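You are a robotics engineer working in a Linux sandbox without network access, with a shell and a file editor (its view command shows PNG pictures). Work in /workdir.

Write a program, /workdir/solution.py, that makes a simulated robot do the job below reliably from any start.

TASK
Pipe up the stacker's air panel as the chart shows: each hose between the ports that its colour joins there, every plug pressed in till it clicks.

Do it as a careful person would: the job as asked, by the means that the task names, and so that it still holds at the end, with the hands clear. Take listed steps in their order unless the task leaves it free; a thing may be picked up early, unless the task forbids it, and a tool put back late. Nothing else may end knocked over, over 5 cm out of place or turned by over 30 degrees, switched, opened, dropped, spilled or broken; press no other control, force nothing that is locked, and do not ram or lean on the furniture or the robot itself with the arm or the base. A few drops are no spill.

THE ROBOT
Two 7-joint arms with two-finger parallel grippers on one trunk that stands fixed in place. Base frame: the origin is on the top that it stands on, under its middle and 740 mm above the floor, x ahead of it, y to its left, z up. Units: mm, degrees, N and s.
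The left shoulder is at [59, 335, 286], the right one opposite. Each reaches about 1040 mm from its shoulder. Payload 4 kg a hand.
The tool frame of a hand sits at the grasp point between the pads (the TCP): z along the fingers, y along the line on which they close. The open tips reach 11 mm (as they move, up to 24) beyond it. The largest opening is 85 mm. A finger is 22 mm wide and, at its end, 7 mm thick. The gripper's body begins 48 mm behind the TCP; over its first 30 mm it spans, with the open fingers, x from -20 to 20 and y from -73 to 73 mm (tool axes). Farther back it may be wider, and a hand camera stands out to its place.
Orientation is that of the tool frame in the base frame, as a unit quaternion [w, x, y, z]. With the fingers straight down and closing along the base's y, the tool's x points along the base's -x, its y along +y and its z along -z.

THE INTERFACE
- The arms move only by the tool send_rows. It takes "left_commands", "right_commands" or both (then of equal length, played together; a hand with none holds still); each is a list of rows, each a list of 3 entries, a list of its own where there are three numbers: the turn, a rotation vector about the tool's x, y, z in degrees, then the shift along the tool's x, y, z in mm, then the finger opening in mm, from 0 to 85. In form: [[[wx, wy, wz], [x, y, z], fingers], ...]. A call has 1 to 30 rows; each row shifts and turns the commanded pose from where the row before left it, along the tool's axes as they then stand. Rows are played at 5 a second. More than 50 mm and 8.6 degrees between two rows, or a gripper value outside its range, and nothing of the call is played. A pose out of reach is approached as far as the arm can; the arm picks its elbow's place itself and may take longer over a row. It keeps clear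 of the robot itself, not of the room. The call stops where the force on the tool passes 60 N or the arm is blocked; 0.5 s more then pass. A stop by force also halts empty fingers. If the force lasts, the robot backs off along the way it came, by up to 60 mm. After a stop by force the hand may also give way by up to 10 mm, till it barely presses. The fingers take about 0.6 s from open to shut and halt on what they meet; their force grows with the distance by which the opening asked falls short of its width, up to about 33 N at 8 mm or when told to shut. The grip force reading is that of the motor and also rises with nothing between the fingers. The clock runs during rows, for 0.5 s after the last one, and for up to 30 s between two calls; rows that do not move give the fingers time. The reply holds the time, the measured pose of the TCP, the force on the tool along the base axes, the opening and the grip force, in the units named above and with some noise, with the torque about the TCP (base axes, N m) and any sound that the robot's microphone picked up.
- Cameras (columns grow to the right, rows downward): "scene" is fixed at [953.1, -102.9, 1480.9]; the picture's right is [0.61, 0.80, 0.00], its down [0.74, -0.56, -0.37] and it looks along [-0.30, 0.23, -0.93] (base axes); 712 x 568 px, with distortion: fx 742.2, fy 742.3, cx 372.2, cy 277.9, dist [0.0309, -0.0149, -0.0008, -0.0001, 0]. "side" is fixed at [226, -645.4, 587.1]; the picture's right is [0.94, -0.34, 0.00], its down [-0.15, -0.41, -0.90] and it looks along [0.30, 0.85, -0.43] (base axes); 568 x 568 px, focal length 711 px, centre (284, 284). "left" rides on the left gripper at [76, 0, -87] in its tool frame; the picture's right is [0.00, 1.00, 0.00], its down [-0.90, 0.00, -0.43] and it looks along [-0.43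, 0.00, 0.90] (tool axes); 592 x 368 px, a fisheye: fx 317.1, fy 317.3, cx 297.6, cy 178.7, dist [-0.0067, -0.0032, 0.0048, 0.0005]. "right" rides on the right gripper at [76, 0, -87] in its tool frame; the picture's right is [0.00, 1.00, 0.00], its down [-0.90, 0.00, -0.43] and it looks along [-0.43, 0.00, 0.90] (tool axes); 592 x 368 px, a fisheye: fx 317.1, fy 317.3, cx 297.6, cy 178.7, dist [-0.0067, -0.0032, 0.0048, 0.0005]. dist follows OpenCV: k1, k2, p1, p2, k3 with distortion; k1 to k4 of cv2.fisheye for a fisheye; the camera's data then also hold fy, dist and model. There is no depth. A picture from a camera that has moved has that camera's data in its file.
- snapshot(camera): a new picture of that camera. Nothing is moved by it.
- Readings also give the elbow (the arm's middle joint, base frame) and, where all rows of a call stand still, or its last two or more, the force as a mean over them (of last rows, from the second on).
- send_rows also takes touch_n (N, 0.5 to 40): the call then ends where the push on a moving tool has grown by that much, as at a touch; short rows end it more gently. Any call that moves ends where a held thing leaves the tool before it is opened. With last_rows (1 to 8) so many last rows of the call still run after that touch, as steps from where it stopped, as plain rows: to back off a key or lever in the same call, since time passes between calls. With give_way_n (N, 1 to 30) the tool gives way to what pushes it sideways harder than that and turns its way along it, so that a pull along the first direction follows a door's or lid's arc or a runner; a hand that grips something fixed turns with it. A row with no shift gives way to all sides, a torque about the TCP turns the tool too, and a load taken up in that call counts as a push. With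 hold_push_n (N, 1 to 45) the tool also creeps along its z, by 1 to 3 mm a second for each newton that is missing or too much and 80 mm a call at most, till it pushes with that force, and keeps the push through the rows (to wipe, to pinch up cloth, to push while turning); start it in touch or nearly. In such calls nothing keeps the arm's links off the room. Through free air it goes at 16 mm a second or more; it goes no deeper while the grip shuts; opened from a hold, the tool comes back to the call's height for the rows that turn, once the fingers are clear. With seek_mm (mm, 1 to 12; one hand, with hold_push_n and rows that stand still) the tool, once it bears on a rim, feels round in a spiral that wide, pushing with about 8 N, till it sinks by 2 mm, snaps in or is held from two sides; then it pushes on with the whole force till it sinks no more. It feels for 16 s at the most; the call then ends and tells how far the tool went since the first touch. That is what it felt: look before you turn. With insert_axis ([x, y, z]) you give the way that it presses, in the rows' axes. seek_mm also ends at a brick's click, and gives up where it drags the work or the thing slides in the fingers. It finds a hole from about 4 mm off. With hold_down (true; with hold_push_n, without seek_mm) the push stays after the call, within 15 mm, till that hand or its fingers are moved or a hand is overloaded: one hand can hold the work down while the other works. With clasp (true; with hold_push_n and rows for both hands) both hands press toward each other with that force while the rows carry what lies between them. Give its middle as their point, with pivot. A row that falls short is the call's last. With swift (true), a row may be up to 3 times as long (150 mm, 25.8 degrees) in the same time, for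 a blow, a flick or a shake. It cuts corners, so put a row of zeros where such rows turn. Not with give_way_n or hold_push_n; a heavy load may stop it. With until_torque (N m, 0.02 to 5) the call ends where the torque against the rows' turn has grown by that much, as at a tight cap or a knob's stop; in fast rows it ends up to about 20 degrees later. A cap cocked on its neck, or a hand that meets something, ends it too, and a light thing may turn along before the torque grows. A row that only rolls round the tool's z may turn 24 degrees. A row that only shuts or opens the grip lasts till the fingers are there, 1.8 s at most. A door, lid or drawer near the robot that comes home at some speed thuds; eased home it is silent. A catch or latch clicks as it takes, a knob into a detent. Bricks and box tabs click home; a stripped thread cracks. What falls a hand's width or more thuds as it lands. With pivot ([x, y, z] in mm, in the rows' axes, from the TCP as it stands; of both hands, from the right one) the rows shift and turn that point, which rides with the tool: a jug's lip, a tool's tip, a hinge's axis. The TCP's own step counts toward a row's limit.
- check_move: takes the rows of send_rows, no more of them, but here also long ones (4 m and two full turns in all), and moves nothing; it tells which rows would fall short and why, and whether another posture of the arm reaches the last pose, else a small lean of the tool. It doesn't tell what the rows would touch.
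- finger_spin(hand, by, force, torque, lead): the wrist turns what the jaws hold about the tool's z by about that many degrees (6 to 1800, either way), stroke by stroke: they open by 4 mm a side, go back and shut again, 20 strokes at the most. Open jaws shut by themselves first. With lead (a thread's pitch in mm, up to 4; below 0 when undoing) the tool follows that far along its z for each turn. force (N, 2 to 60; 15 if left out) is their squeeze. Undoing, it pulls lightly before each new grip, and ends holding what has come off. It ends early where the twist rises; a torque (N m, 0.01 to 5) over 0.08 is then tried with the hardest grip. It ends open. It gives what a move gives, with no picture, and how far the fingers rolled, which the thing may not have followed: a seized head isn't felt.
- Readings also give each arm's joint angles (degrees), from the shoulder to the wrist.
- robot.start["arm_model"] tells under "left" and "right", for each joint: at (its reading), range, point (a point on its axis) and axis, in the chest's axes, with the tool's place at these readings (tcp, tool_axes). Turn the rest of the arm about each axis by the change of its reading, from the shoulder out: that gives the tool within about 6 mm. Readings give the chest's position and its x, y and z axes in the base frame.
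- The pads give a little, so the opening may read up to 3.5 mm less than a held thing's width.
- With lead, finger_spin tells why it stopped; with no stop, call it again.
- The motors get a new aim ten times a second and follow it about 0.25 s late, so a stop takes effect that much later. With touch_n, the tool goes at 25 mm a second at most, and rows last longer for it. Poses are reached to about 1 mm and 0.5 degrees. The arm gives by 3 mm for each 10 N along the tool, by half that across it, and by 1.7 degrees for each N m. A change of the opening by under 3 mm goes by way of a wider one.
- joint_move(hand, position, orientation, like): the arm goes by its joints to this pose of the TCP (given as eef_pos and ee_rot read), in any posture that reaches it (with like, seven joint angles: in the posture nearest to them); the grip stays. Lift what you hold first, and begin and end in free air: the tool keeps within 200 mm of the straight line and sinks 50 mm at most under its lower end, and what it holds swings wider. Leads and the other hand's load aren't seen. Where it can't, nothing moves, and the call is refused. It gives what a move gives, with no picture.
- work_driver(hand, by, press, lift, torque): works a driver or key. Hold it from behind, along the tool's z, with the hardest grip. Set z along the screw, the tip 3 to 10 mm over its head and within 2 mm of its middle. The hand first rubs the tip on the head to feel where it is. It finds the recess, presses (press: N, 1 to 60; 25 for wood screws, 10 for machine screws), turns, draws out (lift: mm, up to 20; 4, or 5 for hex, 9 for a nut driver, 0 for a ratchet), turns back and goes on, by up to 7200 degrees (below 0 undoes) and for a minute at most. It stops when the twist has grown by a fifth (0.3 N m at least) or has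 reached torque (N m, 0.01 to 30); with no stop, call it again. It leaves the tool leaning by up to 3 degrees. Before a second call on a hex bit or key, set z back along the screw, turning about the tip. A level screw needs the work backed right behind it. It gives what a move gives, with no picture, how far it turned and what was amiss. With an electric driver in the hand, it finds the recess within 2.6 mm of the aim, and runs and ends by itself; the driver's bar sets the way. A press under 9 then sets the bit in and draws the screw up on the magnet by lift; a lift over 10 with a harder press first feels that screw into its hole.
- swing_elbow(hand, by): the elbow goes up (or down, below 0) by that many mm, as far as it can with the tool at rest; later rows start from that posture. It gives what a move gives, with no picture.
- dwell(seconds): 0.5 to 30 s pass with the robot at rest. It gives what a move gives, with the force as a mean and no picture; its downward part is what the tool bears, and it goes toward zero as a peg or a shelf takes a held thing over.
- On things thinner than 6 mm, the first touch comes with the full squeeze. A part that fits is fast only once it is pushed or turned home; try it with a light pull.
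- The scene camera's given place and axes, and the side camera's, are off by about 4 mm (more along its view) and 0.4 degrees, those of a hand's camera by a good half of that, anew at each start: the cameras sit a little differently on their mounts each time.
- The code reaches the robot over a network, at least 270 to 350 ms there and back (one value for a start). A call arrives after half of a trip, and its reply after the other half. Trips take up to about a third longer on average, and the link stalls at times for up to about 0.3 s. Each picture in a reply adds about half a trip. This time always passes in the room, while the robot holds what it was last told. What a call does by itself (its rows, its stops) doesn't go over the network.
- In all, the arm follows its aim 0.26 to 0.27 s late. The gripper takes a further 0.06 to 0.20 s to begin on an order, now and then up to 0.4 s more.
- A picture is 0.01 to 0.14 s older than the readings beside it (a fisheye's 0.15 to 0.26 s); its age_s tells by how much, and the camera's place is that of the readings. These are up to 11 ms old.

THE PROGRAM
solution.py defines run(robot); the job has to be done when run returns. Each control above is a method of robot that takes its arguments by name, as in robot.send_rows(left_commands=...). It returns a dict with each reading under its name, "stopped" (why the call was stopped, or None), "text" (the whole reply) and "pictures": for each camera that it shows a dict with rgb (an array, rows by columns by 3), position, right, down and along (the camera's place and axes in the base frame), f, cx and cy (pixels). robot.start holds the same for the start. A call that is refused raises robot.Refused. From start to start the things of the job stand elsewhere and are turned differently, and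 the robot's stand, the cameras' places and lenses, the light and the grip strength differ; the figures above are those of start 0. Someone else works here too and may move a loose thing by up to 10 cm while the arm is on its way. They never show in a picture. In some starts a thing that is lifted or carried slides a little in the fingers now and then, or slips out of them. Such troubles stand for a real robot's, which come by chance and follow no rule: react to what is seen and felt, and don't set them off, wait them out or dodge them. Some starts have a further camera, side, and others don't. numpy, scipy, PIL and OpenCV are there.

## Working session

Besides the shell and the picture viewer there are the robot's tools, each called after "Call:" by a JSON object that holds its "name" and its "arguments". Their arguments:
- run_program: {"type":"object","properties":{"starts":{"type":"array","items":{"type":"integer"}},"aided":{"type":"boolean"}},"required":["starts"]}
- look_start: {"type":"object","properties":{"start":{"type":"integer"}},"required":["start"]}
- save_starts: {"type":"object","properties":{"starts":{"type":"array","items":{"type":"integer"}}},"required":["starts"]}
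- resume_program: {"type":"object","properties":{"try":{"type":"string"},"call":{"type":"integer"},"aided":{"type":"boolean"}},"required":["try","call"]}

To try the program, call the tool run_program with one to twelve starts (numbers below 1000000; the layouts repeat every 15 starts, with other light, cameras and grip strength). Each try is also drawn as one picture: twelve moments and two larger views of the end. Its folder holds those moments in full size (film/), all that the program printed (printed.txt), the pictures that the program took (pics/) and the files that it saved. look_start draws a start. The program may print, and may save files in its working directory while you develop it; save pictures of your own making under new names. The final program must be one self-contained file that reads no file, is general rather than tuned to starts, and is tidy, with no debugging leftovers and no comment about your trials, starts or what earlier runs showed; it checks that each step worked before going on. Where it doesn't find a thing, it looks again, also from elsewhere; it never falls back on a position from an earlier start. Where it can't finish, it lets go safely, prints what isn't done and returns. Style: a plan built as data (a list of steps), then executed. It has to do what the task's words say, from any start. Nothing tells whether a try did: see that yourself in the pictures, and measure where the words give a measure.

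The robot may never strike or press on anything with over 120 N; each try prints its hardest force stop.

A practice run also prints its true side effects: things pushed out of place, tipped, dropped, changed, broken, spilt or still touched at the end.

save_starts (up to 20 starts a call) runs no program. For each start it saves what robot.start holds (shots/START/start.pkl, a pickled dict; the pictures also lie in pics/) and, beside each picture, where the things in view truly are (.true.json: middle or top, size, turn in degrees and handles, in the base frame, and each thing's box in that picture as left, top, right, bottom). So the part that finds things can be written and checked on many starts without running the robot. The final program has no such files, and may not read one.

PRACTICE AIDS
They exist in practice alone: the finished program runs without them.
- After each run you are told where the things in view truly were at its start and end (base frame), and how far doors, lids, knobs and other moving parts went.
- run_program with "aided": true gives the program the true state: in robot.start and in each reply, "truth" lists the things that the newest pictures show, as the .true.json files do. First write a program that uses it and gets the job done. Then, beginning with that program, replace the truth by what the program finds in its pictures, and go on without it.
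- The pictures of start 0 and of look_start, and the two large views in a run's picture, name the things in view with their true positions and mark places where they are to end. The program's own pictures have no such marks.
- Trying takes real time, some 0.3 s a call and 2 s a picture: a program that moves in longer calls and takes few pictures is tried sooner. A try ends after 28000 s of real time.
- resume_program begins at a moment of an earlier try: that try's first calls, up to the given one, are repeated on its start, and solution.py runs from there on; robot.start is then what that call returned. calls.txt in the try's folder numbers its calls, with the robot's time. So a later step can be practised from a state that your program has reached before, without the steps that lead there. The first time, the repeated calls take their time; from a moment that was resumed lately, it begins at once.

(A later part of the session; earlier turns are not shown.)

```bash
cd /workdir/dev; cat src/75_watch.py; cat src/05_things.py; cat lg.py; cat v1.py
```

```text
# ---------------------------------------------------------------- looking about

class Scout:
    """Keeps the room up to date with the cameras, using one hand at a time."""

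    def __init__(self, rig, room, pilot):
        self.rig, self.room, self.pilot = rig, room, pilot
        self.survey = Survey(room, rig.mounts)
        self.hand, self.surveyed = "left", set()
        self.views = []          # the hands' latest pictures
        self.readings = None     # the robot's, at the newest of these
        self.scene_panel = None  # where the scene camera puts the panel

    def look(self):
        """What the hand's camera shows from where it is."""
        if self.readings is not self.rig.now or self.views[-1].mount is not self.rig.mounts[self.hand]:
            self.views, self.readings = self.views[-7:] + [self.rig.look(self.hand)], self.rig.now
        return self.views[-1]

    def look_at(self, target, *sides, **rate):
        self.pilot.aim(self.hand, target, *sides, **rate)
        return self.look()

    def look_anew(self, target, distances, elevations, old):
        """Looks at a place from close by, past whatever could hide it, and from another side than in these pictures."""
        sights = [view.pose.p - target for view in old if view.shows(target) and norm(view.pose.p - target) < 400]

        def rate(tools):
            eyes = tools.points([HAND_EYE])[:, 0] - target
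            lines = target + unit(eyes)[:, None] * np.arange(24, 130, 12)[:, None]
            hidden = (12 * shortfall(self.room.bench_gap(lines - 10 * UP).min(-1).clip(0), 5)
                      + 2 * self.room.cloud().cost(lines, 2, 8).clip(0, 4) + 12 * unit(eyes)[:, 2] * (min(elevations) < 45))
            return norm(eyes) / 30 + hidden + sum(25 * shortfall(angle_between(eyes, sight), 70) for sight in sights)

        return self.look_at(target, distances, elevations, rate=rate)

    def scene(self):
        """A picture of the scene camera, which is set right by where the panel has been found to be."""
        view = self.rig.look("scene")
        if self.scene_panel is not None:
            view.mount.correction = view.given.inverse() * self.room.panel * self.scene_panel.inverse() * view.given
        return view

    def use(self, hand):
        """Goes on with this hand, the other one out of its way."""
        if hand != self.hand:
            self.pilot.park(self.hand)
            self.hand = hand
        if hand not in self.surveyed:
            self.survey_ports()

    # ---- the panel and the chart

    def find_panel(self):
        """With the scene camera; failing that, also with the hands' cameras while the arms stand elsewhere."""
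        room = self.room
        room.panel = self.scene_panel = find_panel(self.rig.look("scene"))
        for hand, aside in itertools.product(HANDS, (0, -220, 220)):
            if room.panel is None:
                with contextlib.suppress(Unreachable):
                    self.pilot.stand_at(hand, self.rig.home[hand].shifted(np.array([[-40, aside, 60], [-120, aside, 90], [0, aside, 0]])))
                self.scene_panel = find_panel(self.rig.look("scene"))
                room.panel = self.scene_panel or find_panel(self.rig.look(hand))
        if room.panel is None:
            raise Setback("the panel isn't in view")
        room.claim(room.panel.points([(x, y, 0) for x in PANEL_BLOCKS[0, :2] for y in PANEL_BLOCKS[0, 2:4]]))
        self.hand = min(HANDS, key=lambda hand: norm(self.rig.arms[hand].shoulder - room.panel.p))
        self.pilot.park(other_hand(self.hand))

    @staticmethod
    def unlike(views):
        """A cost for tool poses that are turned like those of these pictures."""
        return lambda tools: sum(8 * shortfall(norm(turn_of(view.tool.R.T @ tools.R)), 130) for view in views)

    def read_chart(self):
        """Finds the chart and learns from it which ports each colour joins."""
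        room, colours = self.room, {}
        for attempt in range(6):
            target = room.panel.points([0, 350, 130]) if room.chart is None else room.chart.points([0, 70, 125])
            front = bearing(-room.panel.R[:, 1]) + np.array([-30, 0, 30])
            view = self.look_at(target, [360 + 25 * attempt], [45, 55], front, rate=self.unlike(self.views))
            chart = find_chart(view, norm(view.pose.p - target))
            if chart is not None:
                room.chart = chart
                colours.update(read_chart(view, chart))
            for colour, hose in room.hoses.items():
                hose.ports = [port for port in colours if colours[port] == colour]
            if all(len(hose.ports) == 2 for hose in room.hoses.values()):
                room.claim(room.chart.points([[-CHART_HALF_WIDTH, 0, 0], [CHART_HALF_WIDTH, 0, 0]]))
                return
        raise Setback("the chart can't be read")

    def survey_ports(self):
        """Looks at the ports from several sides, to learn the panel's pose and how the hand's camera sits."""
        taken, count = [], 0
        for attempt in range(7):
            shift, distance = [(0, 270), (-70, 210), (70, 210)][attempt % 3]
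            with contextlib.suppress(Unreachable):
                taken.append(self.look_at(self.room.panel.points(PANEL_MIDDLE + [shift, 0, 0]), distance + np.array([0, 60, 120]),
                                          [55, 70, 85], range(0, 360, 45), rate=self.unlike(taken)))
                count += self.survey.add(taken[-1], 7 if count else 14) >= 2
            if count >= 3:
                break
        if not count:
            raise Setback("the ports can't be made out")
        self.surveyed.add(self.hand)

    def gaping(self, view, plug):
        """Whether a picture shows the open mouth of the port in which this plug should sit."""
        mouth = self.room.port(plug.port)
        sight = view.pose.p - mouth
        return (view.shows(mouth + 9 * heading(np.arange(0, 360, 60))).all() and norm(sight) < 400
                and 0.3 < unit(sight)[2] < 0.87 and find_mouth(view, mouth, 2.0) is not None
                and view.sample(view.layer(plug.colour), plug.at(np.arange(-9, 4))).mean() < 0.4)

    def check_ports(self):
        """Looks till each seated plug has been seen in its port, and notes those that are out or may be unlatched."""
        doubted, gone, views = [plug for hose in self.room.hoses.values() for plug in hose.seated], [], []
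        pops, self.rig.pops = self.rig.pops, 0
        for attempt in range(8):
            if not doubted:
                break
            near = [plug.middle for plug in doubted if norm(plug.middle - doubted[attempt % len(doubted)].middle) < 210]
            with contextlib.suppress(Unreachable):
                views.append(view := self.look_anew(np.mean(near, 0), [270, 320, 370], [38, 50], views))
                gone += [plug for plug in doubted if self.gaping(view, plug)]
                doubted = [plug for plug in doubted if plug not in gone
                           and plug_match(view, plug.colour, plug.at(np.array([-1.0, 1.0])), np.array([-UP, -UP])).max() < 0.22]
        lost = gone + doubted
        for hose in self.room.hoses.values():
            for plug in hose.seated:
                plug.tugged |= pops > len(lost) or any(other in lost for other in hose.seated)
            hose.plugs = [plug for plug in hose.plugs if plug not in lost]

    # ---- the hoses

    def find_hoses(self):
        """Notes where the hoses lie, as far as the pictures show it."""
        room, scene = self.room, self.scene()
        for colour, hose in room.hoses.items():
            spotted = spot_lying(scene, colour, room.may_hold_plug, 4)
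            for view in self.views:
                spotted += [settle([view], plug, room) for plug in spot_lying(view, colour, room.may_hold_plug) if plug.match > 0.35]
            support = {plug: plug.match + 0.5 * sum(other.match ** 2 for other in spotted if norm(other.middle - plug.middle) < 14)
                       + 0.3 * bool(plug.views) for plug in spotted if plug.match > 0.42}
            hose.plugs = apart(sorted(support, key=support.get, reverse=True))[:2]
            trace_hose(self.views + [scene], hose)
            room.claim(hose.beads()[:, :3])

    def refresh(self, hose, dismissed=()):
        """Brings a hose's loose plugs up to date with what the hand sees, and returns those that it sees."""
        view, room = self.look(), self.room
        if any(view in plug.views for plug in hose.loose):
            return [plug for plug in hose.loose if view in plug.views]

        def allowed(points):
            free = [norm(points - plug.middle) > 18 for plug in [*hose.seated, *dismissed]]
            near = [norm(points - plug.middle) < 0.8 * HOSE_LENGTH for plug in hose.seated]
            return np.all([room.may_hold_plug(points), points[..., 2] > -25, *free, *near], 0)

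        fresh, known = spot(view, hose.colour, room, allowed), []
        for plug, anchor in itertools.product(fresh, hose.seated):
            plug.match *= 1 - 0.35 * ramp(norm(plug.middle - anchor.middle), 110, 200)
        for plug in hose.loose:
            if view.shows(plug.at(np.array([-10, 10]))).all() and norm(plug.middle - view.pose.p) < 420:
                plug = follow_up(view, plug, fresh, room) or replace(plug, match=0.6 * plug.match)
            known.append(plug)
        seen = distinct([plug for plug in known + fresh if view in plug.views and plug.match > 0.36], view)
        plugs = sorted(seen + [plug for plug in known if view not in plug.views and plug.match > 0.3], key=lambda plug: -plug.match)
        if hose.seated and len(self.views) > 1 and not any(map(certain, plugs[:1])):
            sought = seek(self.views[-5:], hose.seated[0], allowed)
            if sought and (certain(sought) or sought.match > max([0.5] + [plug.match - 0.15 for plug in plugs])):
                plugs.insert(0, sought)
        hose.plugs = apart(hose.seated + plugs)[:2]
        return [plug for plug in hose.loose if view in plug.views]

    def leads(self, hose):
        """The places at which to seek a hose's loose plugs, the likeliest first."""
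        room = self.room
        if hose.seated:
            anchor = hose.seated[0].middle
            for first in (0, 45):
                yield from [anchor] * 4 + list(anchor + 130 * heading(np.arange(first, 360, 90)) - 20 * UP)
            return
        for _ in range(2):
            plugs = apart(distinct(spot_lying(scene := self.scene(), hose.colour, room.may_hold_plug, 4), scene), 120)
            yield from (plug.middle for plug in plugs[:2] if plug.match > 0.4)
            yield room.panel.points(PANEL_MIDDLE)
            self.pilot.park(self.hand)
        x, y = grid([-330, 270, -30, -520, 440], [-50, 170, 350])
        places = room.panel.points(np.stack([x, y, 0 * x + SLEEVE_RADIUS], -1))
        yield from places[room.may_hold_plug(places) & (room.outside(places) < 150)]

    def locate(self, hose):
        """Looks till one of a hose's loose plugs is known for certain, and the other one if it is near."""
        leads, dismissed, looked, close_looks, looked_round = self.leads(hose), [], [], 0, False
        for _ in range(24):
            sure = [plug for plug in self.refresh(hose, dismissed) if certain(plug)]
            if sure and (len(hose.seated + sure) == 2 or close_looks >= 2 or close_looks and all(p.flat for p in hose.loose)):
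                if len(hose.plugs) == 1 and not looked_round:
                    looked_round = True
                    with contextlib.suppress(Unreachable):
                        self.look_anew(sure[0].at(-70), [370, 430], [60, 80], ())
                    continue
                return self.follow(hose)
            if close_looks >= 4:
                dismissed, hose.plugs, close_looks = dismissed[-2:] + hose.loose, hose.seated, 0
            looked = looked[-3:] + [self.look()]
            if hose.loose:
                plug, close_looks = hose.loose[0], close_looks + 1
                target = np.mean([p.middle for p in hose.loose if norm(p.middle - plug.middle) < 130], 0)
                sides = [170, 220, 280], [55, 75] if plug.lying else [30, 42, 55]
            else:
                target, sides = next(leads, None), ([280, 340], [32, 44, 56] if hose.seated else [60, 80])
                if target is None:
                    break
            with contextlib.suppress(Unreachable):
                self.look_anew(target, *sides, looked)
        raise Stuck(f"no loose {hose.colour} plug can be made out")

    def follow(self, hose):
        """Traces a hose whose plugs are known, with more looks at one that is plugged in and doesn't stand as usual."""
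        scene = self.scene()
        trace_hose(self.views[-4:] + [scene], hose)
        if not hose.seated:
            self.room.claim(hose.beads()[:, :3])
        elif hose.loose[0].axis[2] > -0.8 or norm(hose.curve() - usual_curve(*hose.plugs)).max() > 30:
            for _ in range(2):
                with contextlib.suppress(Unreachable):
                    self.look_anew(hose.curve().mean(0), [340, 400], [40, 60, 80], self.views[-3:])
                trace_hose(self.views[-5:] + [scene], hose)

    def partner(self, colour, held, level):
        """The other plug of a hose that is held here, if the hand sees it beside that at about this height; else None."""
        def allowed(points):
            return (np.abs(norm((points - held)[..., :2]) - 95) < 65) & (np.abs(points[..., 2] - level) < 65)

        view = self.look()
        return (next((plug for plug in spot(view, colour, self.room, allowed) if plug.match > 0.45), None)
                or spot_upright(view, colour, held * [1, 1, 0] + level * UP))

    def hanging(self, colour, held):
        """That plug once it has stopped swinging in the air, or None."""
        plug = None
        for look, wait in enumerate((3, 1, 1, 2, 2)):
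            self.rig.call("dwell", seconds=wait)
            before, plug = plug, self.partner(colour, held, held[2] - 115)
            if look and (plug is before or plug and before and abs(wrap(bearing(plug.middle - held) - bearing(before.middle - held))) < 12):
                break
        return plug

# ---------------------------------------------------------------- the things of the job

# The panel's frame lies on the bench under port B: x runs along the valve row from
# P to D and y from that row toward the cylinders.  A port is given by its mouth.
PORTS = {
    "AIR": (-170.0, 0.0, 62.5), "P": (-90.0, 0.0, 48.5), "A": (-45.0, 0.0, 48.5), "B": (0.0, 0.0, 48.5),
    "C": (45.0, 0.0, 48.5), "D": (90.0, 0.0, 48.5), "IN": (-155.0, 150.0, 58.5), "OUT": (-65.0, 150.0, 58.5),
    "UP": (5.0, 150.0, 58.5), "DOWN": (95.0, 150.0, 58.5)}
BENCH_EDGE, WALL_DISTANCE = -165.0, 490.0  # the edge in front of the valve row; the walls behind and right of B
PANEL_MIDDLE = np.array([-35.0, 75.0, 45.0])
PANEL_BLOCKS = np.array([  # x from, x to, y from, y to, top
    (-212, 142, -58, 208, 6), (-111, 111, -21, 21, 35), (-62, 92, 21, 75, 38), (-193, -151, -21, 73, 49),
    (-173, -55, 132, 168, 45), (-11, 107, 132, 168, 45), (-200, 134, 143, 157, 33)], float)

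# The chart's frame lies on the bench under the middle of its lower edge, x to the right.
# Its dots are given to the right and up its leaning face.
CHART_DOTS = {
    "AIR": (-159, 70), "P": (-68, 70), "A": (-17, 70), "B": (34, 70), "C": (85, 70), "D": (136, 70),
    "IN": (-140, 216), "OUT": (-39, 216), "UP": (40, 216), "DOWN": (141, 216)}
CHART_HALF_WIDTH, CHART_DEPTH, CHART_HEIGHT, CHART_SLOPE = 210.0, 195.0, 266.0, np.radians(61)
CHART_FACE = np.array([[1, 0, 0], [0, np.cos(CHART_SLOPE), np.sin(CHART_SLOPE)]])

COLOURS = ("blue", "green", "yellow", "red", "black")

# A plug is given by the middle of its coloured sleeve and its axis toward the nipple.
SLEEVE_RADIUS, SLEEVE_HALF = 8.0, 13.0
NIPPLE_LENGTH, FERRULE_LENGTH = 12.0, 9.0
ROOT_LENGTH = SLEEVE_HALF + FERRULE_LENGTH
HOSE_RADIUS, HOSE_LENGTH, HOSE_POINTS = 3.0, 380.0, 48

# A hose springs back into a hairpin.  Its shapes are given outward and upward from a plug's middle.
HAIRPIN_WIDTH = 48.0
ARCH_SPAN = 73.0  # how far beside a seated plug the hose sets its other plug down
HALF_ARCH = np.array([(0, 22), (5, 54), (15, 85), (30, 114), (50, 141), (72, 165), (84, 172), (95, 166), (98, 150), (95, 135),
                      (88, 104), (80, 72), (76, 40), (75, -14)], float)
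HANGS = np.array([  # from a plug that is held nipple down, and from one that is held level
    [(0, 22), (12, 58), (41, 81), (77, 93), (114, 101), (147, 86), (142, 50), (121, 19), (106, -16), (95, -52), (87, -89), (79, -135)],
    [(22, 0), (58, -10), (90, -31), (118, -55), (149, -75), (175, -100), (163, -130), (137, -156), (119, -188), (105, -223),
     (94, -260), (82, -305)]], float)


import sys,re
run=sys.argv[1]; a,b=int(sys.argv[2]),int(sys.argv[3]); n=0; full=len(sys.argv)>4
for l in open(f'/workdir/runs/{run}/log.txt'):
    m=re.match(r'\s+#(\d+)',l)
    if m: n=int(m.group(1))
    if a<=n<=b:
        l=re.sub(r' t=\d+ cpu \d+ real \d+| cpu \d+|\.0\b','',l.strip())
        l=re.sub(r'the force on the tool changed by as much.*','TOUCH',l); l=re.sub(r'it sank and bears.*','SANK',l)
        l=re.sub(r'stopped.*: |; the commanded pose.*| \(the readings.*','',l); l=re.sub(r'\(look<|<fit|<execute','',l); l=re.sub(r'\s+',' ',l).replace('[ ','[').replace(' ]',']')
        if not full:
            if l.startswith('route'): continue
            l=re.sub(r' q\[[^]]*\]','',l)
            if ' dq ' in l: l=re.sub(r' F\[[^]]*\]','',l)
        print(l[:230])
# v1.py run:n,n ... : crops round the true loose plugs (circled) of the current colour; add 'f' for full pictures
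from t32 import *
ims=[]; full=sys.argv[1]=='f'
for run,ns in [a.split(':') for a in sys.argv[1+full:]]:
    ns=[int(x) for x in ns.split(',')]
    run=sorted(glob.glob(f'/workdir/runs/*_start{run}'))[-1].split('/')[-1]
    for v in load(run,lambda d:d['n'] in ns):
        im=v.raw.copy(); col=v.state['col']; room=room_of(v)
        T=[t for t in v.truth or [] if t['name']==f'{col} hose plug']
        for t in T: cv2.circle(im,tuple(int(x) for x in v.project(np.array(t['centre'],float))),26,(255,0,255),1)
        if v.cam=='scene': im=im[60:428,60:652].copy()
        ims.append(cv2.putText(im,f"{run[-2:]} {v.n} {v.cam}",(4,14),0,.5,(255,0,255),1))
save('m1',cv2.resize(mont(ims,3 if len(ims)<=9 else 4),None,fx=.85,fy=.85,interpolation=cv2.INTER_AREA))
```

```bash
cd /workdir/dev; cat /workdir/runs/016_start75/printed.txt | head -60; grep -n -E "^(==|!!|order|hoses|first_plug|second_plug|staging|shifting)" /workdir/runs/016_start75/log.txt | head -70 | cut -c1-220
```

```text
#167 fit the black hose: the left arm was stopped on its way: stopped (left hand): the arm was blocked; the commanded pose is now the measured one
#178 fit the black hose: the fingers met something on their way to the black plug
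#280 fit the black hose: no loose black plug can be made out
#522 fit the red hose: the red plug didn't click into C
#559 fit the red hose: the fingers closed to 0 mm, not on the red plug
#582 fit the red hose: the fingers closed to 0 mm, not on the red plug
#644 fit the red hose: carrying the red plug failed: stopped in row 5 (left hand): the held thing left the tool; the commanded pose is now the measured one
#790 fit the red hose: the red plug isn't in C
#807 fit the red hose: no red plug can be taken as it lies
#822 fit the black hose: the fingers met something on their way to the black plug
#886 fit the black hose: no loose black plug can be made out
#969 fit the red hose: the fingers met something on their way to the red plug
#993 fit the red hose: the fingers met something on their way to the red plug
#1012 fit the red hose: the fingers met something on their way to the red plug
#1037 fit the red hose: the fingers met something on their way to the red plug
#1062 fit the red hose: the fingers met something on their way to the red plug
#1084 fit the red hose: the hand met something on its way to the red plug
#1109 fit the black hose: the black plug isn't in UP
#1181 fit the black hose: no loose black plug can be made out
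#1202 fit the blue hose: the blue plug isn't where it was
#1214 fit the blue hose: the blue plug isn't where it was
#1332 fit the red hose: the left arm was stopped on its way: stopped (left hand): the arm was blocked; the commanded pose is now the measured one
#1374 fit the red hose: no red plug can be taken as it lies
#1432 fit the black hose: no loose black plug can be made out
#1438 Not done: fit the red hose; fit the black hose
real 9739 s, cpu 2506 s
17:hoses 
23:order [('black', 1), ('red', 2), ('black', 2), ('yellow', 2), ('green', 2), ('blue', 2)] {'black': ('D', 'red')}
24:== fit black 1
30:first_plug None
31:staging black left cost 40.0 tilt -15 plug [243.7 108.7   7.8] x-from 26 grip [18.5  0.  -6.5] back 0 top [  0.   0. 260.] -> [222.5 214.8   8. ] dir 75
61:first_plug black left cost 13.9 tilt 45 plug [151.4 257.8   8. ] x-from 83 -> D from 120 bend -102.0 top 208 27deg
115:== fit red 2
118:first_plug None
119:staging red left cost 26.6 tilt -30 plug [199.8 -54.    7.8] x-from -172 grip [18.9  0.   0.2] back 0 top [  0.    0.  319.2] -> [-224.4  -96.4    8. ] dir 180
142:first_plug red left cost 15.6 tilt 45 plug [-225.9  -97.2    8.1] x-from -176 -> DOWN from -120 bend -102.0 top 267 58deg
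198:second_plug red left cost 16.3 tilt 55 plug [157.5 101.8  26.6] x-from 75 -> C from 105 bend None top 245 0deg
238:== fit black 2
241:second_plug black left cost 16.1 tilt 55 plug [162.6  22.8  26.1] x-from 90 -> UP from -165 bend None top 260 0deg
268:!! fit the black hose: the left arm was stopped on its way: stopped (left hand): the arm was blocked; the commanded pose is now the measured one
269:== fit black 2
270:== check
282:second_plug black left cost 91.7 tilt 55 plug [162.4  23.   26.2] x-from -135 -> UP from -135 bend None top 280 0deg
296:!! fit the black hose: the fingers met something on their way to the black plug
302:== fit black 2
338:second_plug black left cost 463.0 tilt 55 plug [158.4 -57.   11.2] x-from -99 -> UP from 150 bend None top 115 0deg
339:shifting black left cost 39.9 tilt 35 plug [158.4 -57.   11.2] x-from -99 grip [ 15.6   0.  -31.5] back 18 top [-69.8 -78.6  37.8] -> [ 53.5 -63.2  25. ] dir -179
390:second_plug None
391:shifting black left cost 32.3 tilt 35 plug [150.2 -69.4  12.5] x-from -141 grip [ 18.6   0.  -13.5] back 0 top [-91.7 -66.5  42.5] -> [ 38.4 -51.6  31. ] dir -156
512:!! fit the black hose: no loose black plug can be made out
513:== fit yellow 2
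522:first_plug yellow left cost 13.5 tilt 55 plug [-265.1  150.     8.2] x-from 30 -> IN from -150 bend 102.0 top 385 89deg
582:second_plug yellow left cost 3.4 tilt 55 plug [-98.7  92.1  34.6] x-from -150 -> B from -165 bend None top 115 0deg
615:== fit green 2
622:first_plug green left cost 17.3 tilt 55 plug [-320.1   87.2    8.2] x-from 18 -> A from -120 bend -102.0 top 266 58deg
749:second_plug green left cost 15.6 tilt 65 plug [-82.6  52.3  35.3] x-from -165 -> OUT from 105 bend None top 230 0deg
798:== fit blue 2
809:first_plug blue left cost 8.9 tilt 45 plug [-308.   -85.1    8. ] x-from -9 -> AIR from -150 bend 102.0 top 208 27deg
895:second_plug blue left cost 2.7 tilt 55 plug [-115.6  -54.6   35.1] x-from -150 -> P from -105 bend None top 115 0deg
928:== check
933:== fit red 2
1006:second_plug red left cost 368.2 tilt 45 plug [83.5 84.5 27.9] x-from 68 -> C from 165 bend None top 160 0deg
1089:!! fit the red hose: the red plug didn't click into C
1127:== fit red 2
1128:== check
1179:second_plug red left cost 183.3 tilt 35 plug [41.2 49.9 46.7] x-from 147 -> C from -165 bend None top 205 0deg
1204:!! fit the red hose: the fingers closed to 0 mm, not on the red plug
1212:== fit red 2
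1241:second_plug red left cost 184.8 tilt 35 plug [105.   92.2  23.5] x-from 71 -> C from -165 bend None top 280 0deg
1268:!! fit the red hose: the fingers closed to 0 mm, not on the red plug
1275:== fit red 2
1304:second_plug None
1305:shifting None
1306:second_plug red left cost 316.2 tilt 35 plug [105.8  89.1  23.5] x-from 56 -> C from -165 bend None top 245 0deg
1464:!! fit the red hose: carrying the red plug failed: stopped in row 5 (left hand): the held thing left the tool; the commanded pose is now the measured one
1486:== fit red 2
1531:second_plug None
1532:shifting red left cost 654.3 tilt 35 plug [ 99.5 -19.4  52. ] x-from -135 grip [  15.6    0.  -118.5] back 105 top [-124.2   44.8   11.9] -> [113.9  79.5  31. ] dir 149
1617:second_plug None
1618:shifting red left cost 505.7 tilt 15 plug [58.4 91.9 21.3] x-from 113 grip [ 23.5   0.  -49.5] back 45 top [52.1 37.9 40.4] -> [131.5  86.8  31. ] dir 17
1749:second_plug red left cost 638.3 tilt 35 plug [ 58.1 105.7  19.6] x-from 157 -> C from -165 bend None top 115 0deg
1921:!! fit the red hose: the red plug isn't in C
1922:== fit red 2
1972:second_plug None
1973:shifting None
1974:second_plug None
1975:!! fit the red hose: no red plug can be taken as it lies
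1976:== fit black 2
1987:second_plug None
1988:shifting black left cost 51.1 tilt 55 plug [160.5 -31.4  13.1] x-from 171 grip [  12.5    0.  -121.6] back 105 top [-69.1  33.7  62. ] -> [141.6  51.6  31. ] dir 104
2020:!! fit the black hose: the fingers met something on their way to the black plug
2028:== fit black 2
2209:!! fit the black hose: no loose black plug can be made out
2210:== check
2216:== fit yellow 2
2235:second_plug None
```

```bash
cd /workdir/dev; python3 lg.py 016_start75 95 215
```

```text
#95 l rows 6 touch=6 p[541.1 139.3 25.5] F[0.5 0.1 0.] w31.5
#96 l rows 1 p[540.7 139.2 25.7] F[-0.1 0.1 -0.2] w15.9
#97 l rows 19 p[533.4 130. 290.7] F[0.2 -0.1 -0.4] w15.9
#98 l dq 0 p[571.5 232.5 333.1] w15.9
#99 l dq 3 p[587.3 512.1 387.5] w15.9
#100 r rows 0 p[449.6 -510.8 399.8] F[-0.1 0.1 -0.1] w85.1
#101 look left partner<g) true [([583, 528, 368], -157, 1), ([502, 519, 257], -165, 10)]
in-hand err (n,y,a) [0.5 -0.4 1.9] tilt believed 0 true 1
partner [500.4 518.5 261.5] ax[17 6 -98] m0.65 v1 az -173 true rel [-80.7 -10.1 -114.4] az -173
#102 r rows 0 p[449.7 -510.7 399.8] F[0. -0.2 0.] w85.1
#103 look left partner<g) true [([583, 528, 368], -157, 1), ([502, 519, 258], -165, 10)]
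in-hand err (n,y,a) [0.5 -0.4 1.9] tilt believed 0 true 1
partner [500.4 520.5 259.8] ax[18 4 -98] m0.54 v1 az -174 true rel [-80.7 -10.1 -113.4] az -173
turn False DOWN from -120 bend -99 finish 11.1
#104 l rows 23 p[587. 512.2 111.] F[0. -0.4 -0.8] w15.9
#105 look left partner<g) true [([583, 529, 92], -157, 1), ([499, 517, 32], -164, 4)]
in-hand err (n,y,a) [0.4 -0.4 1.5] tilt believed 0 true 1
partner [496.9 520. 33.8] ax[40 -33 -85] m0.90 v1 az -174 true rel [-83.5 -12.3 -63.] az -172
turn True DOWN from 60 bend -99 finish 10.2
#106 l rows 24 p[587.1 511.5 387.2] F[-0.3 -0.5 -0.1] w15.9
refused joint_move was refus from [19 43 42 51 18 95 91] to [-10 46 30 40 -17 111 14] w15.9 p[587.1 511.5 387.2] -> [559.7 519.2 313.4]
#108 l dq 1 p[567.7 520.3 329.2] w15.9
#109 l dq 0 p[559.6 519.1 312.9] w15.9
refused joint_move was refus from [-10 46 30 41 -17 110 14] to [-36 49 18 48 -51 109 -60] w15.9 p[559.6 519.1 312.9] -> [578. 545.5 307.6]
#111 l dq 1 p[564.6 523.7 290.2] w15.9
#112 l dq 1 p[577.8 545.2 307.1] w15.9
#113 l rows 17 p[577.5 546.8 111.2] F[-0.4 0.1 -1.1] w15.9
#114 look left partner<g) true [([582, 530, 92], 22, 1), ([661, 537, 24], 14, 7)]
in-hand err (n,y,a) [0.1 -0.1 1.6] tilt believed 0 true 1
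partner [660.2 538.8 27.1] ax[-11 -5 -99] m0.84 v1 az 7 true rel [78.9 7.1 -71.1] az 5
turn False DOWN from 60 bend -98 finish 10.2
seat tool z [578. 545.5 87.6]
#115 l rows 2 touch=8 p[578.4 545.4 103.2] F[-0.3 0.5 -0.3] w15.9
#116 l rows 7 touch=5 p[578.2 544.8 94.4] F[0.8 -0.2 -4.2] w15.9 TOUCH
miss [0.2 -0.7 3.8] 0.2deg
#117 l rows 4 hold_=16 p[578.5 545.4 91.4] F[-4.2 -0.6 10.8] w16.1
#118 l rows 4 hold_=22 p[578.4 545.4 86.9] F[-4.7 -1.6 18.] w16.1 snap
#119 l rows 4 hold_=2 p[578. 544.9 87.1] F[2.7 0.2 2.8] w15.6
#120 l rows 1 p[576. 544.4 84.1] F[0.7 -0.1 0.1] w31.8
#121 l rows 7 touch=7 p[563.3 592.6 133.7] F[0.5 -0.4 -0.5] w31.8
#122 look left press_in<seat_first) true [([583, 527, 69], 22, 0), ([661, 537, 24], 14, 7)]
refresh [661.2 538. 26.1] ax[-10 -5 -99] m0.67 v1 err[0. 0.9 0.6] tilt 7/7
#123 l dq 0 p[579.1 550.1 307.4] w31.8
#124 l dq 2 p[628.5 403.3 251.6] w31.8
#125 l dq 2 p[628.1 402.9 141.2] w31.8
#126 look left look_at<look_anew) true [([583, 527, 69], 22, 0), ([661, 537, 24], 14, 7)]
refresh [660.8 538.6 26.6] ax[-12 -3 -99] m0.92 v2 err[-0.3 1.6 1.1] tilt 7/7
#127 look scene (scene<follow<locate) true [([583, 527, 69], 22, 0), ([661, 537, 24], 14, 7)]
second_plug red left cost 16.3 tilt 55 plug [157.5 101.8 26.6] x-from 75 -> C from 105 bend None top 245 0deg
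#128 l dq 1 p[492.5 382.8 373.5] w31.8
#129 l dq 0 p[569.5 448.8 313.4] w31.8
#130 l dq 1 p[643.3 600. 359.6] w31.8
#131 l dq 1 p[643.7 586.5 101.4] w31.6
#132 look left refresh<g) true [([583, 527, 69], 22, 0), ([661, 537, 24], 14, 7)]
refresh [661.2 538.5 26.9] ax[-12 -3 -99] m0.93 v2 err[-0. 1.4 1.4] tilt 7/7
#133 l rows 6 touch=12 p[651.8 561.6 62.7] F[0.9 1.2 -0.5] w31.9
#134 l rows 6 touch=6 p[657.9 551.1 44.] F[-0.4 -0.8 0.] w31.9
#135 l rows 1 p[657.6 551.1 43.5] F[-0.1 -0. -0.2] w16.1
#136 l rows 2 p[656.5 550.4 58.9] F[-0.3 -0.1 -0.1] w16.1
#137 l rows 30 touch=9 p[658.6 465.7 259.9] F[0. 0.1 0.3] w16.1
#138 l rows 23 touch=9 p[642.2 393.5 100.4] F[-0.7 1.3 -0.2] w16.1
miss [0.4 -0.2 -1.5] 0.3deg
#139 look left <lambda><g) true [([583, 527, 69], 22, 0), ([655, 386, 81], 45, 1)]
in-hand err (n,y,a) [-1.6 -0.2 1.5] tilt believed 0 true 1
seat tool z [641.8 393.7 77.9]
#140 l rows 2 touch=8 p[642.2 393.4 93.2] F[-0.3 -0.2 -0.3] w16.1
#141 l rows 7 touch=5 p[641.8 393.3 85.6] F[1. 1. -3.5] w16.1 TOUCH
miss [0. -0.4 4.7] 0.3deg
#142 l rows 4 hold_=16 p[642.4 392.9 81.9] F[-5.3 -0.6 11.9] w16.1
#143 l rows 4 hold_=22 p[642.1 392.9 78.] F[-6.6 -0.9 17.5] w16.1 snap
#144 l rows 4 hold_=2 p[641.8 392.8 78.] F[1.5 -0.5 3.6] w16.1
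#145 l rows 1 p[639.6 392.8 75.3] F[0.3 -0.2 0.9] w31.4
#146 l rows 15 touch=7 p[558.9 441.8 116.7] F[3.7 0.7 -2.4] w31.4 TOUCH
miss [38. -20.2 -18.8] 0.3deg
#147 l rows 8 touch=10 p[618.6 404. 86.2] F[-0.4 0.3 0.4] w31.4
#148 l rows 19 touch=7 p[587.4 423.9 144.9] F[2.3 1.6 -3.4] w31.4 TOUCH
miss [52.7 -30.3 -101.7] 0.2deg
#149 l rows 7 touch=10 p[626.6 399.9 94.7] F[-0.2 0.2 1.1] w31.4
miss [0.1 -0.7 2.] 0.4deg
#150 l rows 23 touch=7 p[618. 406.6 143.1] F[3. 2. -3.3] w31.4 TOUCH
miss [30.7 -16.8 -174.7] 0.4deg
#151 l rows 6 touch=10 p[633.5 395.1 93.3] F[-0.1 -0.2 -0.3] w31.4
miss [-0.7 -1.1 1.] 0.4deg
#152 l rows 22 touch=7 p[635.6 394.7 148.6] F[1.3 1.8 -4.1] w31.4 TOUCH
miss [-4. 1.9 -156.7] 0.3deg
#153 l rows 6 touch=10 p[637.8 392.9 94.7] F[0.1 -0.1 0.3] w31.4
#154 look left press_in<seat_second) true [([583, 526, 69], 15, 3), ([653, 386, 60], 33, 1)]
#155 look scene (scene<seat_second) true [([583, 527, 69], 15, 3), ([653, 386, 60], 33, 1)]
== fit black 2
refresh [720.3 486.4 26.1] ax[-2 -3 -100] m1.19 v3 err[0.3 1.3 0.6] tilt 2/2
#156 look scene (scene<follow<locate) true [([686, 418, 59], 70, 2), ([720, 485, 24], 68, 2)]
second_plug black left cost 16.1 tilt 55 plug [162.6 22.8 26.1] x-from 90 -> UP from -165 bend None top 260 0deg
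#157 l rows 15 touch=7 p[567.1 434.2 129.9] F[4.3 0.4 -3.] w31.4 TOUCH
miss [48.6 -26.8 -25.1] 0.2deg
#158 l rows 7 touch=10 p[618.9 402.7 105.5] F[0.1 1.5 -0.2] w31.4
miss [-1.2 -0.5 2.] 0.1deg
#159 l rows 21 touch=7 p[595. 418.8 149.1] F[3.3 1.4 -4.6] w31.4 TOUCH
miss [73. -39.5 -133.2] 0.2deg
#160 l rows 6 touch=10 p[627.4 397.5 108.6] F[0. 0.2 0.6] w31.4
miss [0.3 -1.9 0.3] 0.3deg
#161 l rows 22 touch=7 p[621.6 402.5 140.9] F[1. 1.3 -2.8] w31.4 TOUCH
miss [32.3 -17.8 -176.9] 0.2deg
#162 l rows 4 touch=10 p[633.1 394.5 106.9] F[0.2 -0.1 -0.2] w31.4
#163 l rows 20 touch=7 p[634.5 394.3 148.9] F[1.2 1.1 -4.5] w31.4 TOUCH
miss [-3.3 1.4 -155.8] 0.3deg
#164 l rows 5 touch=10 p[636.1 392.1 108.8] F[-0.1 0.1 -0.2] w31.4
miss [-0.9 -1.1 0.5] 0.3deg
#165 l dq 29 p[578.3 372.9 117.9] w31.4 pop the arm was blocked
txt stops so far: 1
#166 l dq 1 p[636.6 393. 109.2] w31.4 thud
txt stops so far: 1
#167 l rows 15 touch=7 p[516.9 459.8 170.4] F[0.6 0.3 -0.3] w31.4
txt stops so far: 1
!! fit the black hose: the left arm was the arm was blocked
== fit black 2
== check
#168 l dq 2 p[518.7 514.9 232.9] w31.4
txt stops so far: 1
#169 look left look_at<look_anew) true [([686, 418, 59], 70, 2), ([720, 485, 24], 68, 2)]
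#170 l dq 2 p[570.5 309.2 297.8] w31.4
txt stops so far: 1
#171 l dq 0 p[571. 308.5 188.4] w31.4
txt stops so far: 1
#172 look left look_at<look_anew) true [([686, 418, 59], 70, 2), ([720, 485, 24], 68, 2)]
checked {'blue': 0, 'green': 0, 'yellow': 0, 'red': 1, 'black': 1}
refresh [720. 486.4 26.2] ax[1 -3 -100] m0.77 v3 err[0. 1.3 0.7] tilt 2/2
#173 look scene (scene<follow<locate) true [([686, 418, 59], 70, 2), ([720, 485, 24], 68, 2)]
second_plug black left cost 91.7 tilt 55 plug [162.4 23. 26.2] x-from -135 -> UP from -135 bend None top 280 0deg
#174 l dq 1 p[718.9 369.7 202.3] w31.4
txt stops so far: 1
#175 l rows 12 touch=8 p[719.5 433.2 105.6] F[0.3 -0.8 0.7] w31.4
txt stops so far: 1
#176 look left refresh<g) true [([685, 419, 59], 69, 2), ([711, 488, 23], 69, 20)]
refresh
#177 l rows 7 touch=12 p[721.5 453.6 79.3] F[0.6 -2. 8.] w32 TOUCH
txt stops so far: 1
miss [1.7 -8.3 17.7] 0.8deg
#178 l rows 3 touch=12 p[721.7 454.9 78.] F[-0.1 -1.9 8.7] w23.6 TOUCH
txt stops so far: 1
miss [1.9 -7. 16.4] 0.4deg
!! fit the black hose: the fingers met something on their way to the black plug
#179 l rows 1 p[721.7 453.4 81.6] F[0.7 -1.5 3.5] w31.9
txt stops so far: 1
#180 l rows 9 touch=7 p[719.3 373.8 111.7] F[0.3 -0.4 0.2] w31.9
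txt stops so far: 1
miss [-3.2 1. -9.8] 1.2deg
== fit black 2
#181 look left refresh<g) true [([685, 418, 59], 72, 2), ([775, 425, 11], 66, 73)]
refresh
#182 l rows 9 touch=7 p[718.8 292.3 150.5] F[0.6 0.6 0.1] w31.9
txt stops so far: 1
#183 l dq 3 p[580.7 304.2 153.5] w31.9
txt stops so far: 1
#184 look left look_at<look_anew) true [([685, 418, 59], 72, 2), ([775, 425, 11], 66, 73)]
refresh
#185 l dq 0 p[651.3 267.6 153.3] w31.9
txt stops so far: 1
#186 look left look_at<look_anew) true [([685, 418, 59], 72, 2), ([775, 425, 11], 66, 73)]
refresh
#187 l dq 1 p[581.3 197.3 52.8] w31.9
txt stops so far: 1
#188 l dq 1 p[587.9 113.3 132.] w31.9
txt stops so far: 1
#189 l dq 5 p[527.3 386.6 237.3] w31.9
txt stops so far: 1
#190 look left look_at<look_anew) true [([685, 418, 59], 72, 2), ([775, 425, 11], 66, 73)]
refresh
#191 l dq 1 p[621.4 160.1 170.7] w31.9
txt stops so far: 1
#192 l dq 1 p[618.7 205. 129.9] w31.9
txt stops so far: 1
#193 l dq 2 p[652.5 261. 237.1] w31.9
txt stops so far: 1
#194 look left look_at<look_anew) true [([685, 418, 59], 72, 2), ([775, 425, 11], 66, 73)]
refresh [773.8 426.9 11.2] ax[56 -77 -32] m0.76 v4 err[-0.4 0.8 -0.3] tilt 71/73
#195 look scene (scene<follow<locate) true [([685, 418, 59], 72, 2), ([775, 425, 11], 66, 73)]
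#196 l dq 2 p[699.6 507.2 321.9] w31.9
txt stops so far: 1
#197 look left look_at<look_anew) true [([685, 418, 59], 72, 2), ([775, 425, 11], 66, 73)]
#198 l dq 1 p[724. 386. 285.7] w31.9
txt stops so far: 1
#199 look left look_at<look_anew) true [([685, 418, 59], 72, 2), ([775, 425, 11], 66, 73)]
second_plug black left cost 463 tilt 55 plug [158.4 -57. 11.2] x-from -99 -> UP from 150 bend None top 115 0deg
shifting black left cost 39.9 tilt 35 plug [158.4 -57. 11.2] x-from -99 grip [15.6 0. -31.5] back 18 top [-69.8 -78.6 37.8] -> [53.5 -63.2 25.] dir -179
#200 l dq 3 p[770.3 432.5 103.6] w31.9
txt stops so far: 1
#201 look left refresh<g) true [([685, 418, 59], 72, 2), ([775, 425, 11], 66, 73)]
refresh [773.1 427.2 12.3] ax[55 -77 -31] m0.81 v3 err[-1.1 1.1 0.8] tilt 72/73
#202 l rows 7 touch=12 p[760.8 443. 57.4] F[0.5 0.5 0.3] w31.9
txt stops so far: 1
#203 l rows 6 touch=6 p[759.9 447.5 35.2] F[-1. -0.1 0.4] w31.9
txt stops so far: 1
miss [1.3 -0.1 -0.8] 0.4deg
#204 l rows 1 p[759.8 447.6 35.] F[0.2 0.2 0.1] w15.5
txt stops so far: 1
#205 l rows 30 p[693. 337.3 88.9] F[-0.6 0.1 -0.5] w15.5
txt stops so far: 1
#206 l rows 1 p[693.1 337.1 80.8] F[0.1 0.8 -0.2] w15.5
txt stops so far: 1
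miss [-0.5 -0.6 1.3] 0.3deg
#207 l rows 7 touch=5 p[693.8 338.3 64.8] F[1.1 0.3 1.1] w15.5 TOUCH
txt stops so far: 1
miss [0.2 0.6 9.3] 0.2deg
#208 l rows 1 p[693.3 337.8 64.3] F[-0. 0. 0.4] w31.6
txt stops so far: 1
#209 l rows 7 touch=7 p[652.9 297. 105.3] F[-0.1 -0.7 -0.4] w31.6
txt stops so far: 1
#210 look left refresh<g) true [([685, 418, 59], 71, 1), ([778, 409, 11], 66, 68)]
refresh
#211 l dq 2 p[580.3 304.7 154.] w31.6
txt stops so far: 1
#212 look left look_at<look_anew) true [([685, 418, 59], 71, 1), ([778, 409, 11], 66, 68)]
refresh
#213 l dq 3 p[685. 296. 193.3] w31.6
txt stops so far: 1
#214 look left look_at<look_anew) true [([685, 418, 59], 71, 1), ([778, 409, 11], 66, 68)]
refresh
#215 l dq 2 p[542.2 283. 109.8] w31.6
txt stops so far: 1
```

```bash
cd /workdir/dev; export OMP_NUM_THREADS=1 OPENBLAS_NUM_THREADS=1; python3 v1.py f 75:127,132,139,154,155,169; cat src/65_route.py
```

```text
# ---------------------------------------------------------------- getting about

BLOCKED = 1000.0  # costs are in seconds' worth; this one means that it can't be done
CLEAR = 15.0  # the clearance from the hoses beyond which the hand may move without feeling its way
LEAST_SPARE = 14.0  # of an arm's reach
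CLUTTER_HEIGHT = 80.0  # left free for whatever lies about outside the work area


class Pilot:
    """Moves one arm at a time through the room without hitting anything."""

    def __init__(self, rig, room):
        self.rig, self.room = rig, room

    def take_stock(self, hand=None, carried=None):
        """Makes obstacles of the robot, of the other arm if a hand is named, and of all hoses not carried."""
        capsules = [(0 * UP, 900 * UP, 28), (np.array([-60.0, 0, 60]), 60 * UP, 70)]
        for arm in self.rig.arms.values():
            capsules += [(arm.shoulder * [1, 1, 0], arm.shoulder - 60 * UP, 48),
                         (arm.shoulder - 40 * UP, arm.shoulder, 72)]
        if hand is not None:
            places, _, tool = self.rig.arms[other_hand(hand)].chain(self.rig.joints(other_hand(hand)))
            capsules += [(places[1], places[3], 100), (places[3], places[5], 100), (places[5], tool.p, 130)]
        self.room.robot, self.cloud = capsules, self.room.cloud(carried)

    def link_gaps(self, hand, q):
        """How near the arm's links come to hard things, the links' centres and the tool's pose."""
        arm = self.rig.arms[hand]
        links, root, tool = arm.links(q)
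        hard = (np.minimum(self.room.far_gap(links), links[..., 2] - 70) - arm.LINK_RADII).min(-1)
        own = np.min([norm(tool.backed(back).p[..., None, :] - links[..., :2, :]).min(-1) for back in (0, 100, 200)], 0)
        if self.room.chart is not None:
            hard = np.minimum(hard, 8 + 3 * (self.room.chart_gap(root).min(-1) - arm.ROOT_RADIUS))
        return np.minimum(hard, own - 150), links, tool

    def posture_cost(self, hand, q, hoses=True):
        """The cost of working in these postures."""
        arm = self.rig.arms[hand]
        hard, links, _ = self.link_gaps(hand, q)
        margin = arm.margin(q)
        cost = 5 * shortfall(margin, 28) + 6 * shortfall(hard, 50) + BLOCKED * ((hard < 8) | (margin < 3))
        return cost + (2 * self.cloud.cost(links, arm.LINK_RADII, 25) if hoses else 0)

    def trace(self, hand, q, poses):
        """Follows the straight way through the poses from each posture: where it ends, and its worst cost."""
        way, cost = steps_through(poses, 35, 12), np.zeros(len(q))
        for goal in (way[i] for i in range(len(way.p))):
            q, reached = self.rig.arms[hand].follow(q, goal)
            cost = np.maximum(cost, self.posture_cost(hand, q) + BLOCKED * ~reached)
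        return q, cost

    def _hazard(self, hand, q, load=None):
        """For postures on the way: the gap to hard things and a cost for coming near hoses."""
        hard, links, tool = self.link_gaps(hand, q)
        spheres = hand_spheres(max(self.rig.width(hand), 16))
        points = tool.points(spheres[:, :3])
        clutter = CLUTTER_HEIGHT * ramp(self.room.outside(tool.p), 20, 120)[..., None]
        gaps = np.min([self.room.bench_gap(points), self.room.far_gap(points), points[..., 2] - clutter], 0) - spheres[:, 3]
        soft = np.maximum(self.cloud.cost(points, spheres[:, 3], 35), self.cloud.cost(links, Arm.LINK_RADII, 35))
        soft += snag_cost(self.cloud.clearance(tool) - CLEAR - 6)
        return np.minimum(hard, gaps.min(-1)), soft + (0 if load is None else load(tool))

    def _rate(self, hand, routes, load):
        """The cost of routes that go by the joints from posture to posture."""
        legs = np.diff(routes, axis=1)
        seconds = np.abs(legs).max(-1) / 19
        share = np.linspace(0, 1, int(np.clip(3 * seconds.max(), 8, 24)))[:, None]
        hard, soft = self._hazard(hand, routes[:, :-1, None] + share * legs[:, :, None], load)
        least = np.minimum(18, np.minimum(hard[:, 0, 0], hard[:, -1, -1]) - 3)
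        cost = (1.3 + seconds * (1 + (8 * soft + 6 * shortfall(hard, 50)).mean(-1))).sum(-1) + 10 * soft.max((1, 2))
        return cost + BLOCKED * (hard.min((1, 2)) < least)

    def _detours(self, hand, start, end):
        """Sets of routes that go up and over, and then ever wider at random."""
        arm = self.rig.arms[hand]
        share, lift = grid([0, 0.25, 0.5, 0.75, 1], [50, 110, 180, 260])
        via = start + share[:, None] * (end - start)
        tools = arm.chain(via)[2]
        inward = unit((arm.shoulder - tools.p) * [1, 1, 0]) * ramp(norm(tools.p - arm.shoulder), 600, 900)[:, None]
        for part in (0.35, 0.7, 1.0):
            via = arm.follow(via, tools.shifted(part * lift[:, None] * (UP + 0.6 * inward)))[0]
        yield via[:, None]
        first, second = grid(np.arange(8), np.arange(12, 20))
        yield np.stack([via[first], via[second]], 1)
        for stops, spread in ((1, 15), (2, 15), (2, 30), (3, 35)):
            shares = np.sort(RNG.beta(*[(2, 0.6, 0.8)[stops - 1]] * 2, (40, stops)), axis=1)[..., None]
            scatter = spread * RNG.standard_normal((40, stops, 7)) * [0.5, 0.3, 0.5, 0.6, 1, 1, 1]
            via = start + shares * (end - start) + scatter
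            via[..., 1] -= np.sign(via[..., 1]) * RNG.uniform(5, 35, (40, 1))
            yield via

    def route(self, hand, start, end, load=None):
        """The cheapest way found between two postures: its cost and the postures to pass."""
        arm = self.rig.arms[hand]
        best = np.array([start, end])
        best_cost = self._rate(hand, best[None], load)[0]
        for effort, via in enumerate(self._detours(hand, start, end)):
            if best_cost < np.abs(end - start).max() / 19 + 5 + 3 * effort:
                break
            via = np.clip(via, np.maximum(arm.low + 6, [-999, -999, -999, 22, -999, -999, -999]), arm.high - 6)
            via[..., 5] = np.copysign(np.maximum(np.abs(via[..., 5]), 12), via[..., 5])
            routes = np.concatenate([np.tile(start, (len(via), 1, 1)), via, np.tile(end, (len(via), 1, 1))], 1)
            costs = self._rate(hand, routes, load)
            if costs.min() < best_cost:
                best, best_cost = routes[costs.argmin()], costs.min()
        return best_cost, best

    def _legs(self, hand, start, end):
        """Splits a move by the joints into parts in which the tool strays little."""
        places = self.rig.arms[hand].chain(line(start, end, 15))[2].p
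        strays = capsule_gap(places, places[0], places[-1] + 1e-3, 0).max()
        sinks = min(places[0, 2], places[-1, 2]) - places[:, 2].min()
        if strays < 150 and sinks < 35:
            return [end]
        middle = Arm.between(start, end)
        return self._legs(hand, start, middle) + self._legs(hand, middle, end)

    def travel_time(self, hand, q):
        return np.abs(q - self.rig.joints(hand)).max(-1) / 19

    def _choose(self, hand, postures, costs, load):
        """The index of the posture for which its own cost and that of the way there are least, and that way."""
        start = self.rig.joints(hand)
        floor = costs + self.travel_time(hand, postures)
        index = np.argsort(floor)[:min(24, np.sum(costs < BLOCKED))]
        if not len(index):
            raise Unreachable(f"the {hand} arm can't get there")
        direct = self._rate(hand, np.stack([np.tile(start, (len(index), 1)), postures[index]], 1), load)
        best = (BLOCKED, None, None)
        for i in index[np.argsort(floor[index] + np.minimum(direct / 4, 12))][:5]:
            if best[0] > floor[i] + 8:
                cost, way = self.route(hand, start, postures[i], load)
                best = min(best, (cost + costs[i], i, way), key=lambda found: found[0])
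        if best[0] >= BLOCKED:
            raise Unreachable(f"no free way for the {hand} arm")
        return best[1:]

    def travel(self, hand, postures, costs, goals=None, load=None):
        """Goes to the best of these postures, anew from where the arm is whenever it strays from the way."""
        if load is None and self.cloud.clearance(self.rig.pose(hand)) < 0:
            self.back_off(hand)
        for _ in range(4):
            i, way = self._choose(hand, postures, costs, load)
            *stops, end = (q for a, b in itertools.pairwise(way) for q in self._legs(hand, a, b))
            if all(self._leg(hand, q) for q in stops) and self._leg(hand, end, goals and goals[i]):
                return
        raise Setback(f"the {hand} arm doesn't keep to its way")

    def _leg(self, hand, q, goal=None):
        """One move by the joints; if something stops it, the arm goes back rather than pull at it."""
        start = self.rig.joints(hand)
        try:
            return self.rig.swing(hand, q, goal)
        except Setback:
            with contextlib.suppress(Setback):
                self.rig.swing(hand, start)
            if self.rig.opening[hand] > 0:
                self.back_off(hand)
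            raise

    def exits(self, hand, tool, cloud):
        """Straight ways from between the hoses out into the open: where each ends, and its cost."""
        back, ahead = -tool.R[:, 2], tool.R[:, 0]
        for cost, way in ((0, back), (0.7, back + 0.6 * ahead), (1.5, back + 1.5 * UP), (3, UP), (5, UP - 0.3 * back)):
            poses = tool.shifted(np.arange(10, 251, 20)[:, None] * unit(way))
            clearance = cloud.clearance(poses)
            in_reach = self.rig.arms[hand].spare(poses) > LEAST_SPARE + 3
            last = 3 + np.where(in_reach, np.minimum(clearance, CLEAR), -np.inf)[3:].argmax()
            cost += snag_cost(clearance[1:last + 1].min()) + 4 * shortfall(clearance[last], CLEAR) + last / 6
            yield poses[last], cost + BLOCKED * (unit(way)[2] < 0.2)

    def back_off(self, hand):
        """Feels the open hand's way out into the open, trying another way where it meets something."""
        tool, q = self.rig.pose(hand), self.rig.joints(hand)
        self.take_stock(hand)
        rated = []
        for goal, cost in self.exits(hand, tool, self.cloud):
            end, strain = self.trace(hand, q[None], [tool, goal])
            rated.append((cost + strain[0] + 20 * shortfall(self._hazard(hand, end)[0][0], 20), goal))
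        for _, goal in sorted(rated, key=lambda found: found[0])[:4]:
            self.rig.move(hand, goal, mm=10, touch_n=7)
            if norm(self.rig.pose(hand).p - goal.p) < 15:
                return
            self.rig.move(hand, tool.toward(self.rig.pose(hand), 0.25), mm=10, touch_n=10)

    def stand_at(self, hand, tools, costs=0.0):
        """Takes the empty hand to the handiest of these poses that is well clear of everything."""
        self.take_stock(hand)
        costs = costs + BLOCKED * (self.cloud.clearance(tools) < CLEAR)
        index, q = self.rig.arms[hand].postures(tools, 10)
        if not len(q):
            raise Unreachable(f"the {hand} arm can't get there")
        costs = costs[index] + 3 * shortfall(self.rig.arms[hand].margin(q), 30)
        keep = np.argsort(costs + self.travel_time(hand, q))[:400]
        hard, soft = self._hazard(hand, q[keep])
        self.travel(hand, q[keep], costs[keep] + 40 * soft + 6 * shortfall(hard, 60) + BLOCKED * (hard < 22))

    def aim(self, hand, target, distances, elevations, azimuths=range(0, 360, 30), rate=None):
        """Points the hand's camera at the target, from the handiest of these sides."""
        distance, elevation, azimuth, roll = grid(distances, elevations, azimuths, np.arange(0, 360, 45))
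        out = heading(azimuth) * np.cos(np.radians(elevation))[:, None] + UP * np.sin(np.radians(elevation))[:, None]
        eyes = Pose(target + distance[:, None] * out, frame(-out, heading(azimuth + 90)) @ spin(UP, roll))
        tools = eyes * Pose(HAND_EYE, frame(HAND_GAZE, [0, 1, 0])).inverse()
        tools = tools[(tools.R[:, 2, 2] < -0.25) & (tools.p[:, 2] > 60)]
        self.stand_at(hand, tools, 0.0 if rate is None else rate(tools))

    def park(self, hand):
        """Takes the hand up and out on its own side, away from the panel and the other arm."""
        shoulder = self.rig.arms[hand].shoulder
        outward, height, twist = grid(np.arange(10, 71, 15), [400, 480, 560], np.arange(0, 360, 60))
        tools = Pose(shoulder * [1, 1, 0] + 430 * heading(np.sign(shoulder[1]) * outward) + height[:, None] * UP,
                     frame(-UP, heading(twist)))
        beside_panel = shoulder[1] * self.room.panel.p[1] > 0
        self.stand_at(hand, tools, np.abs(outward - (55 if beside_panel else 25)) / 6 + np.abs(height - 480) / 100)
```

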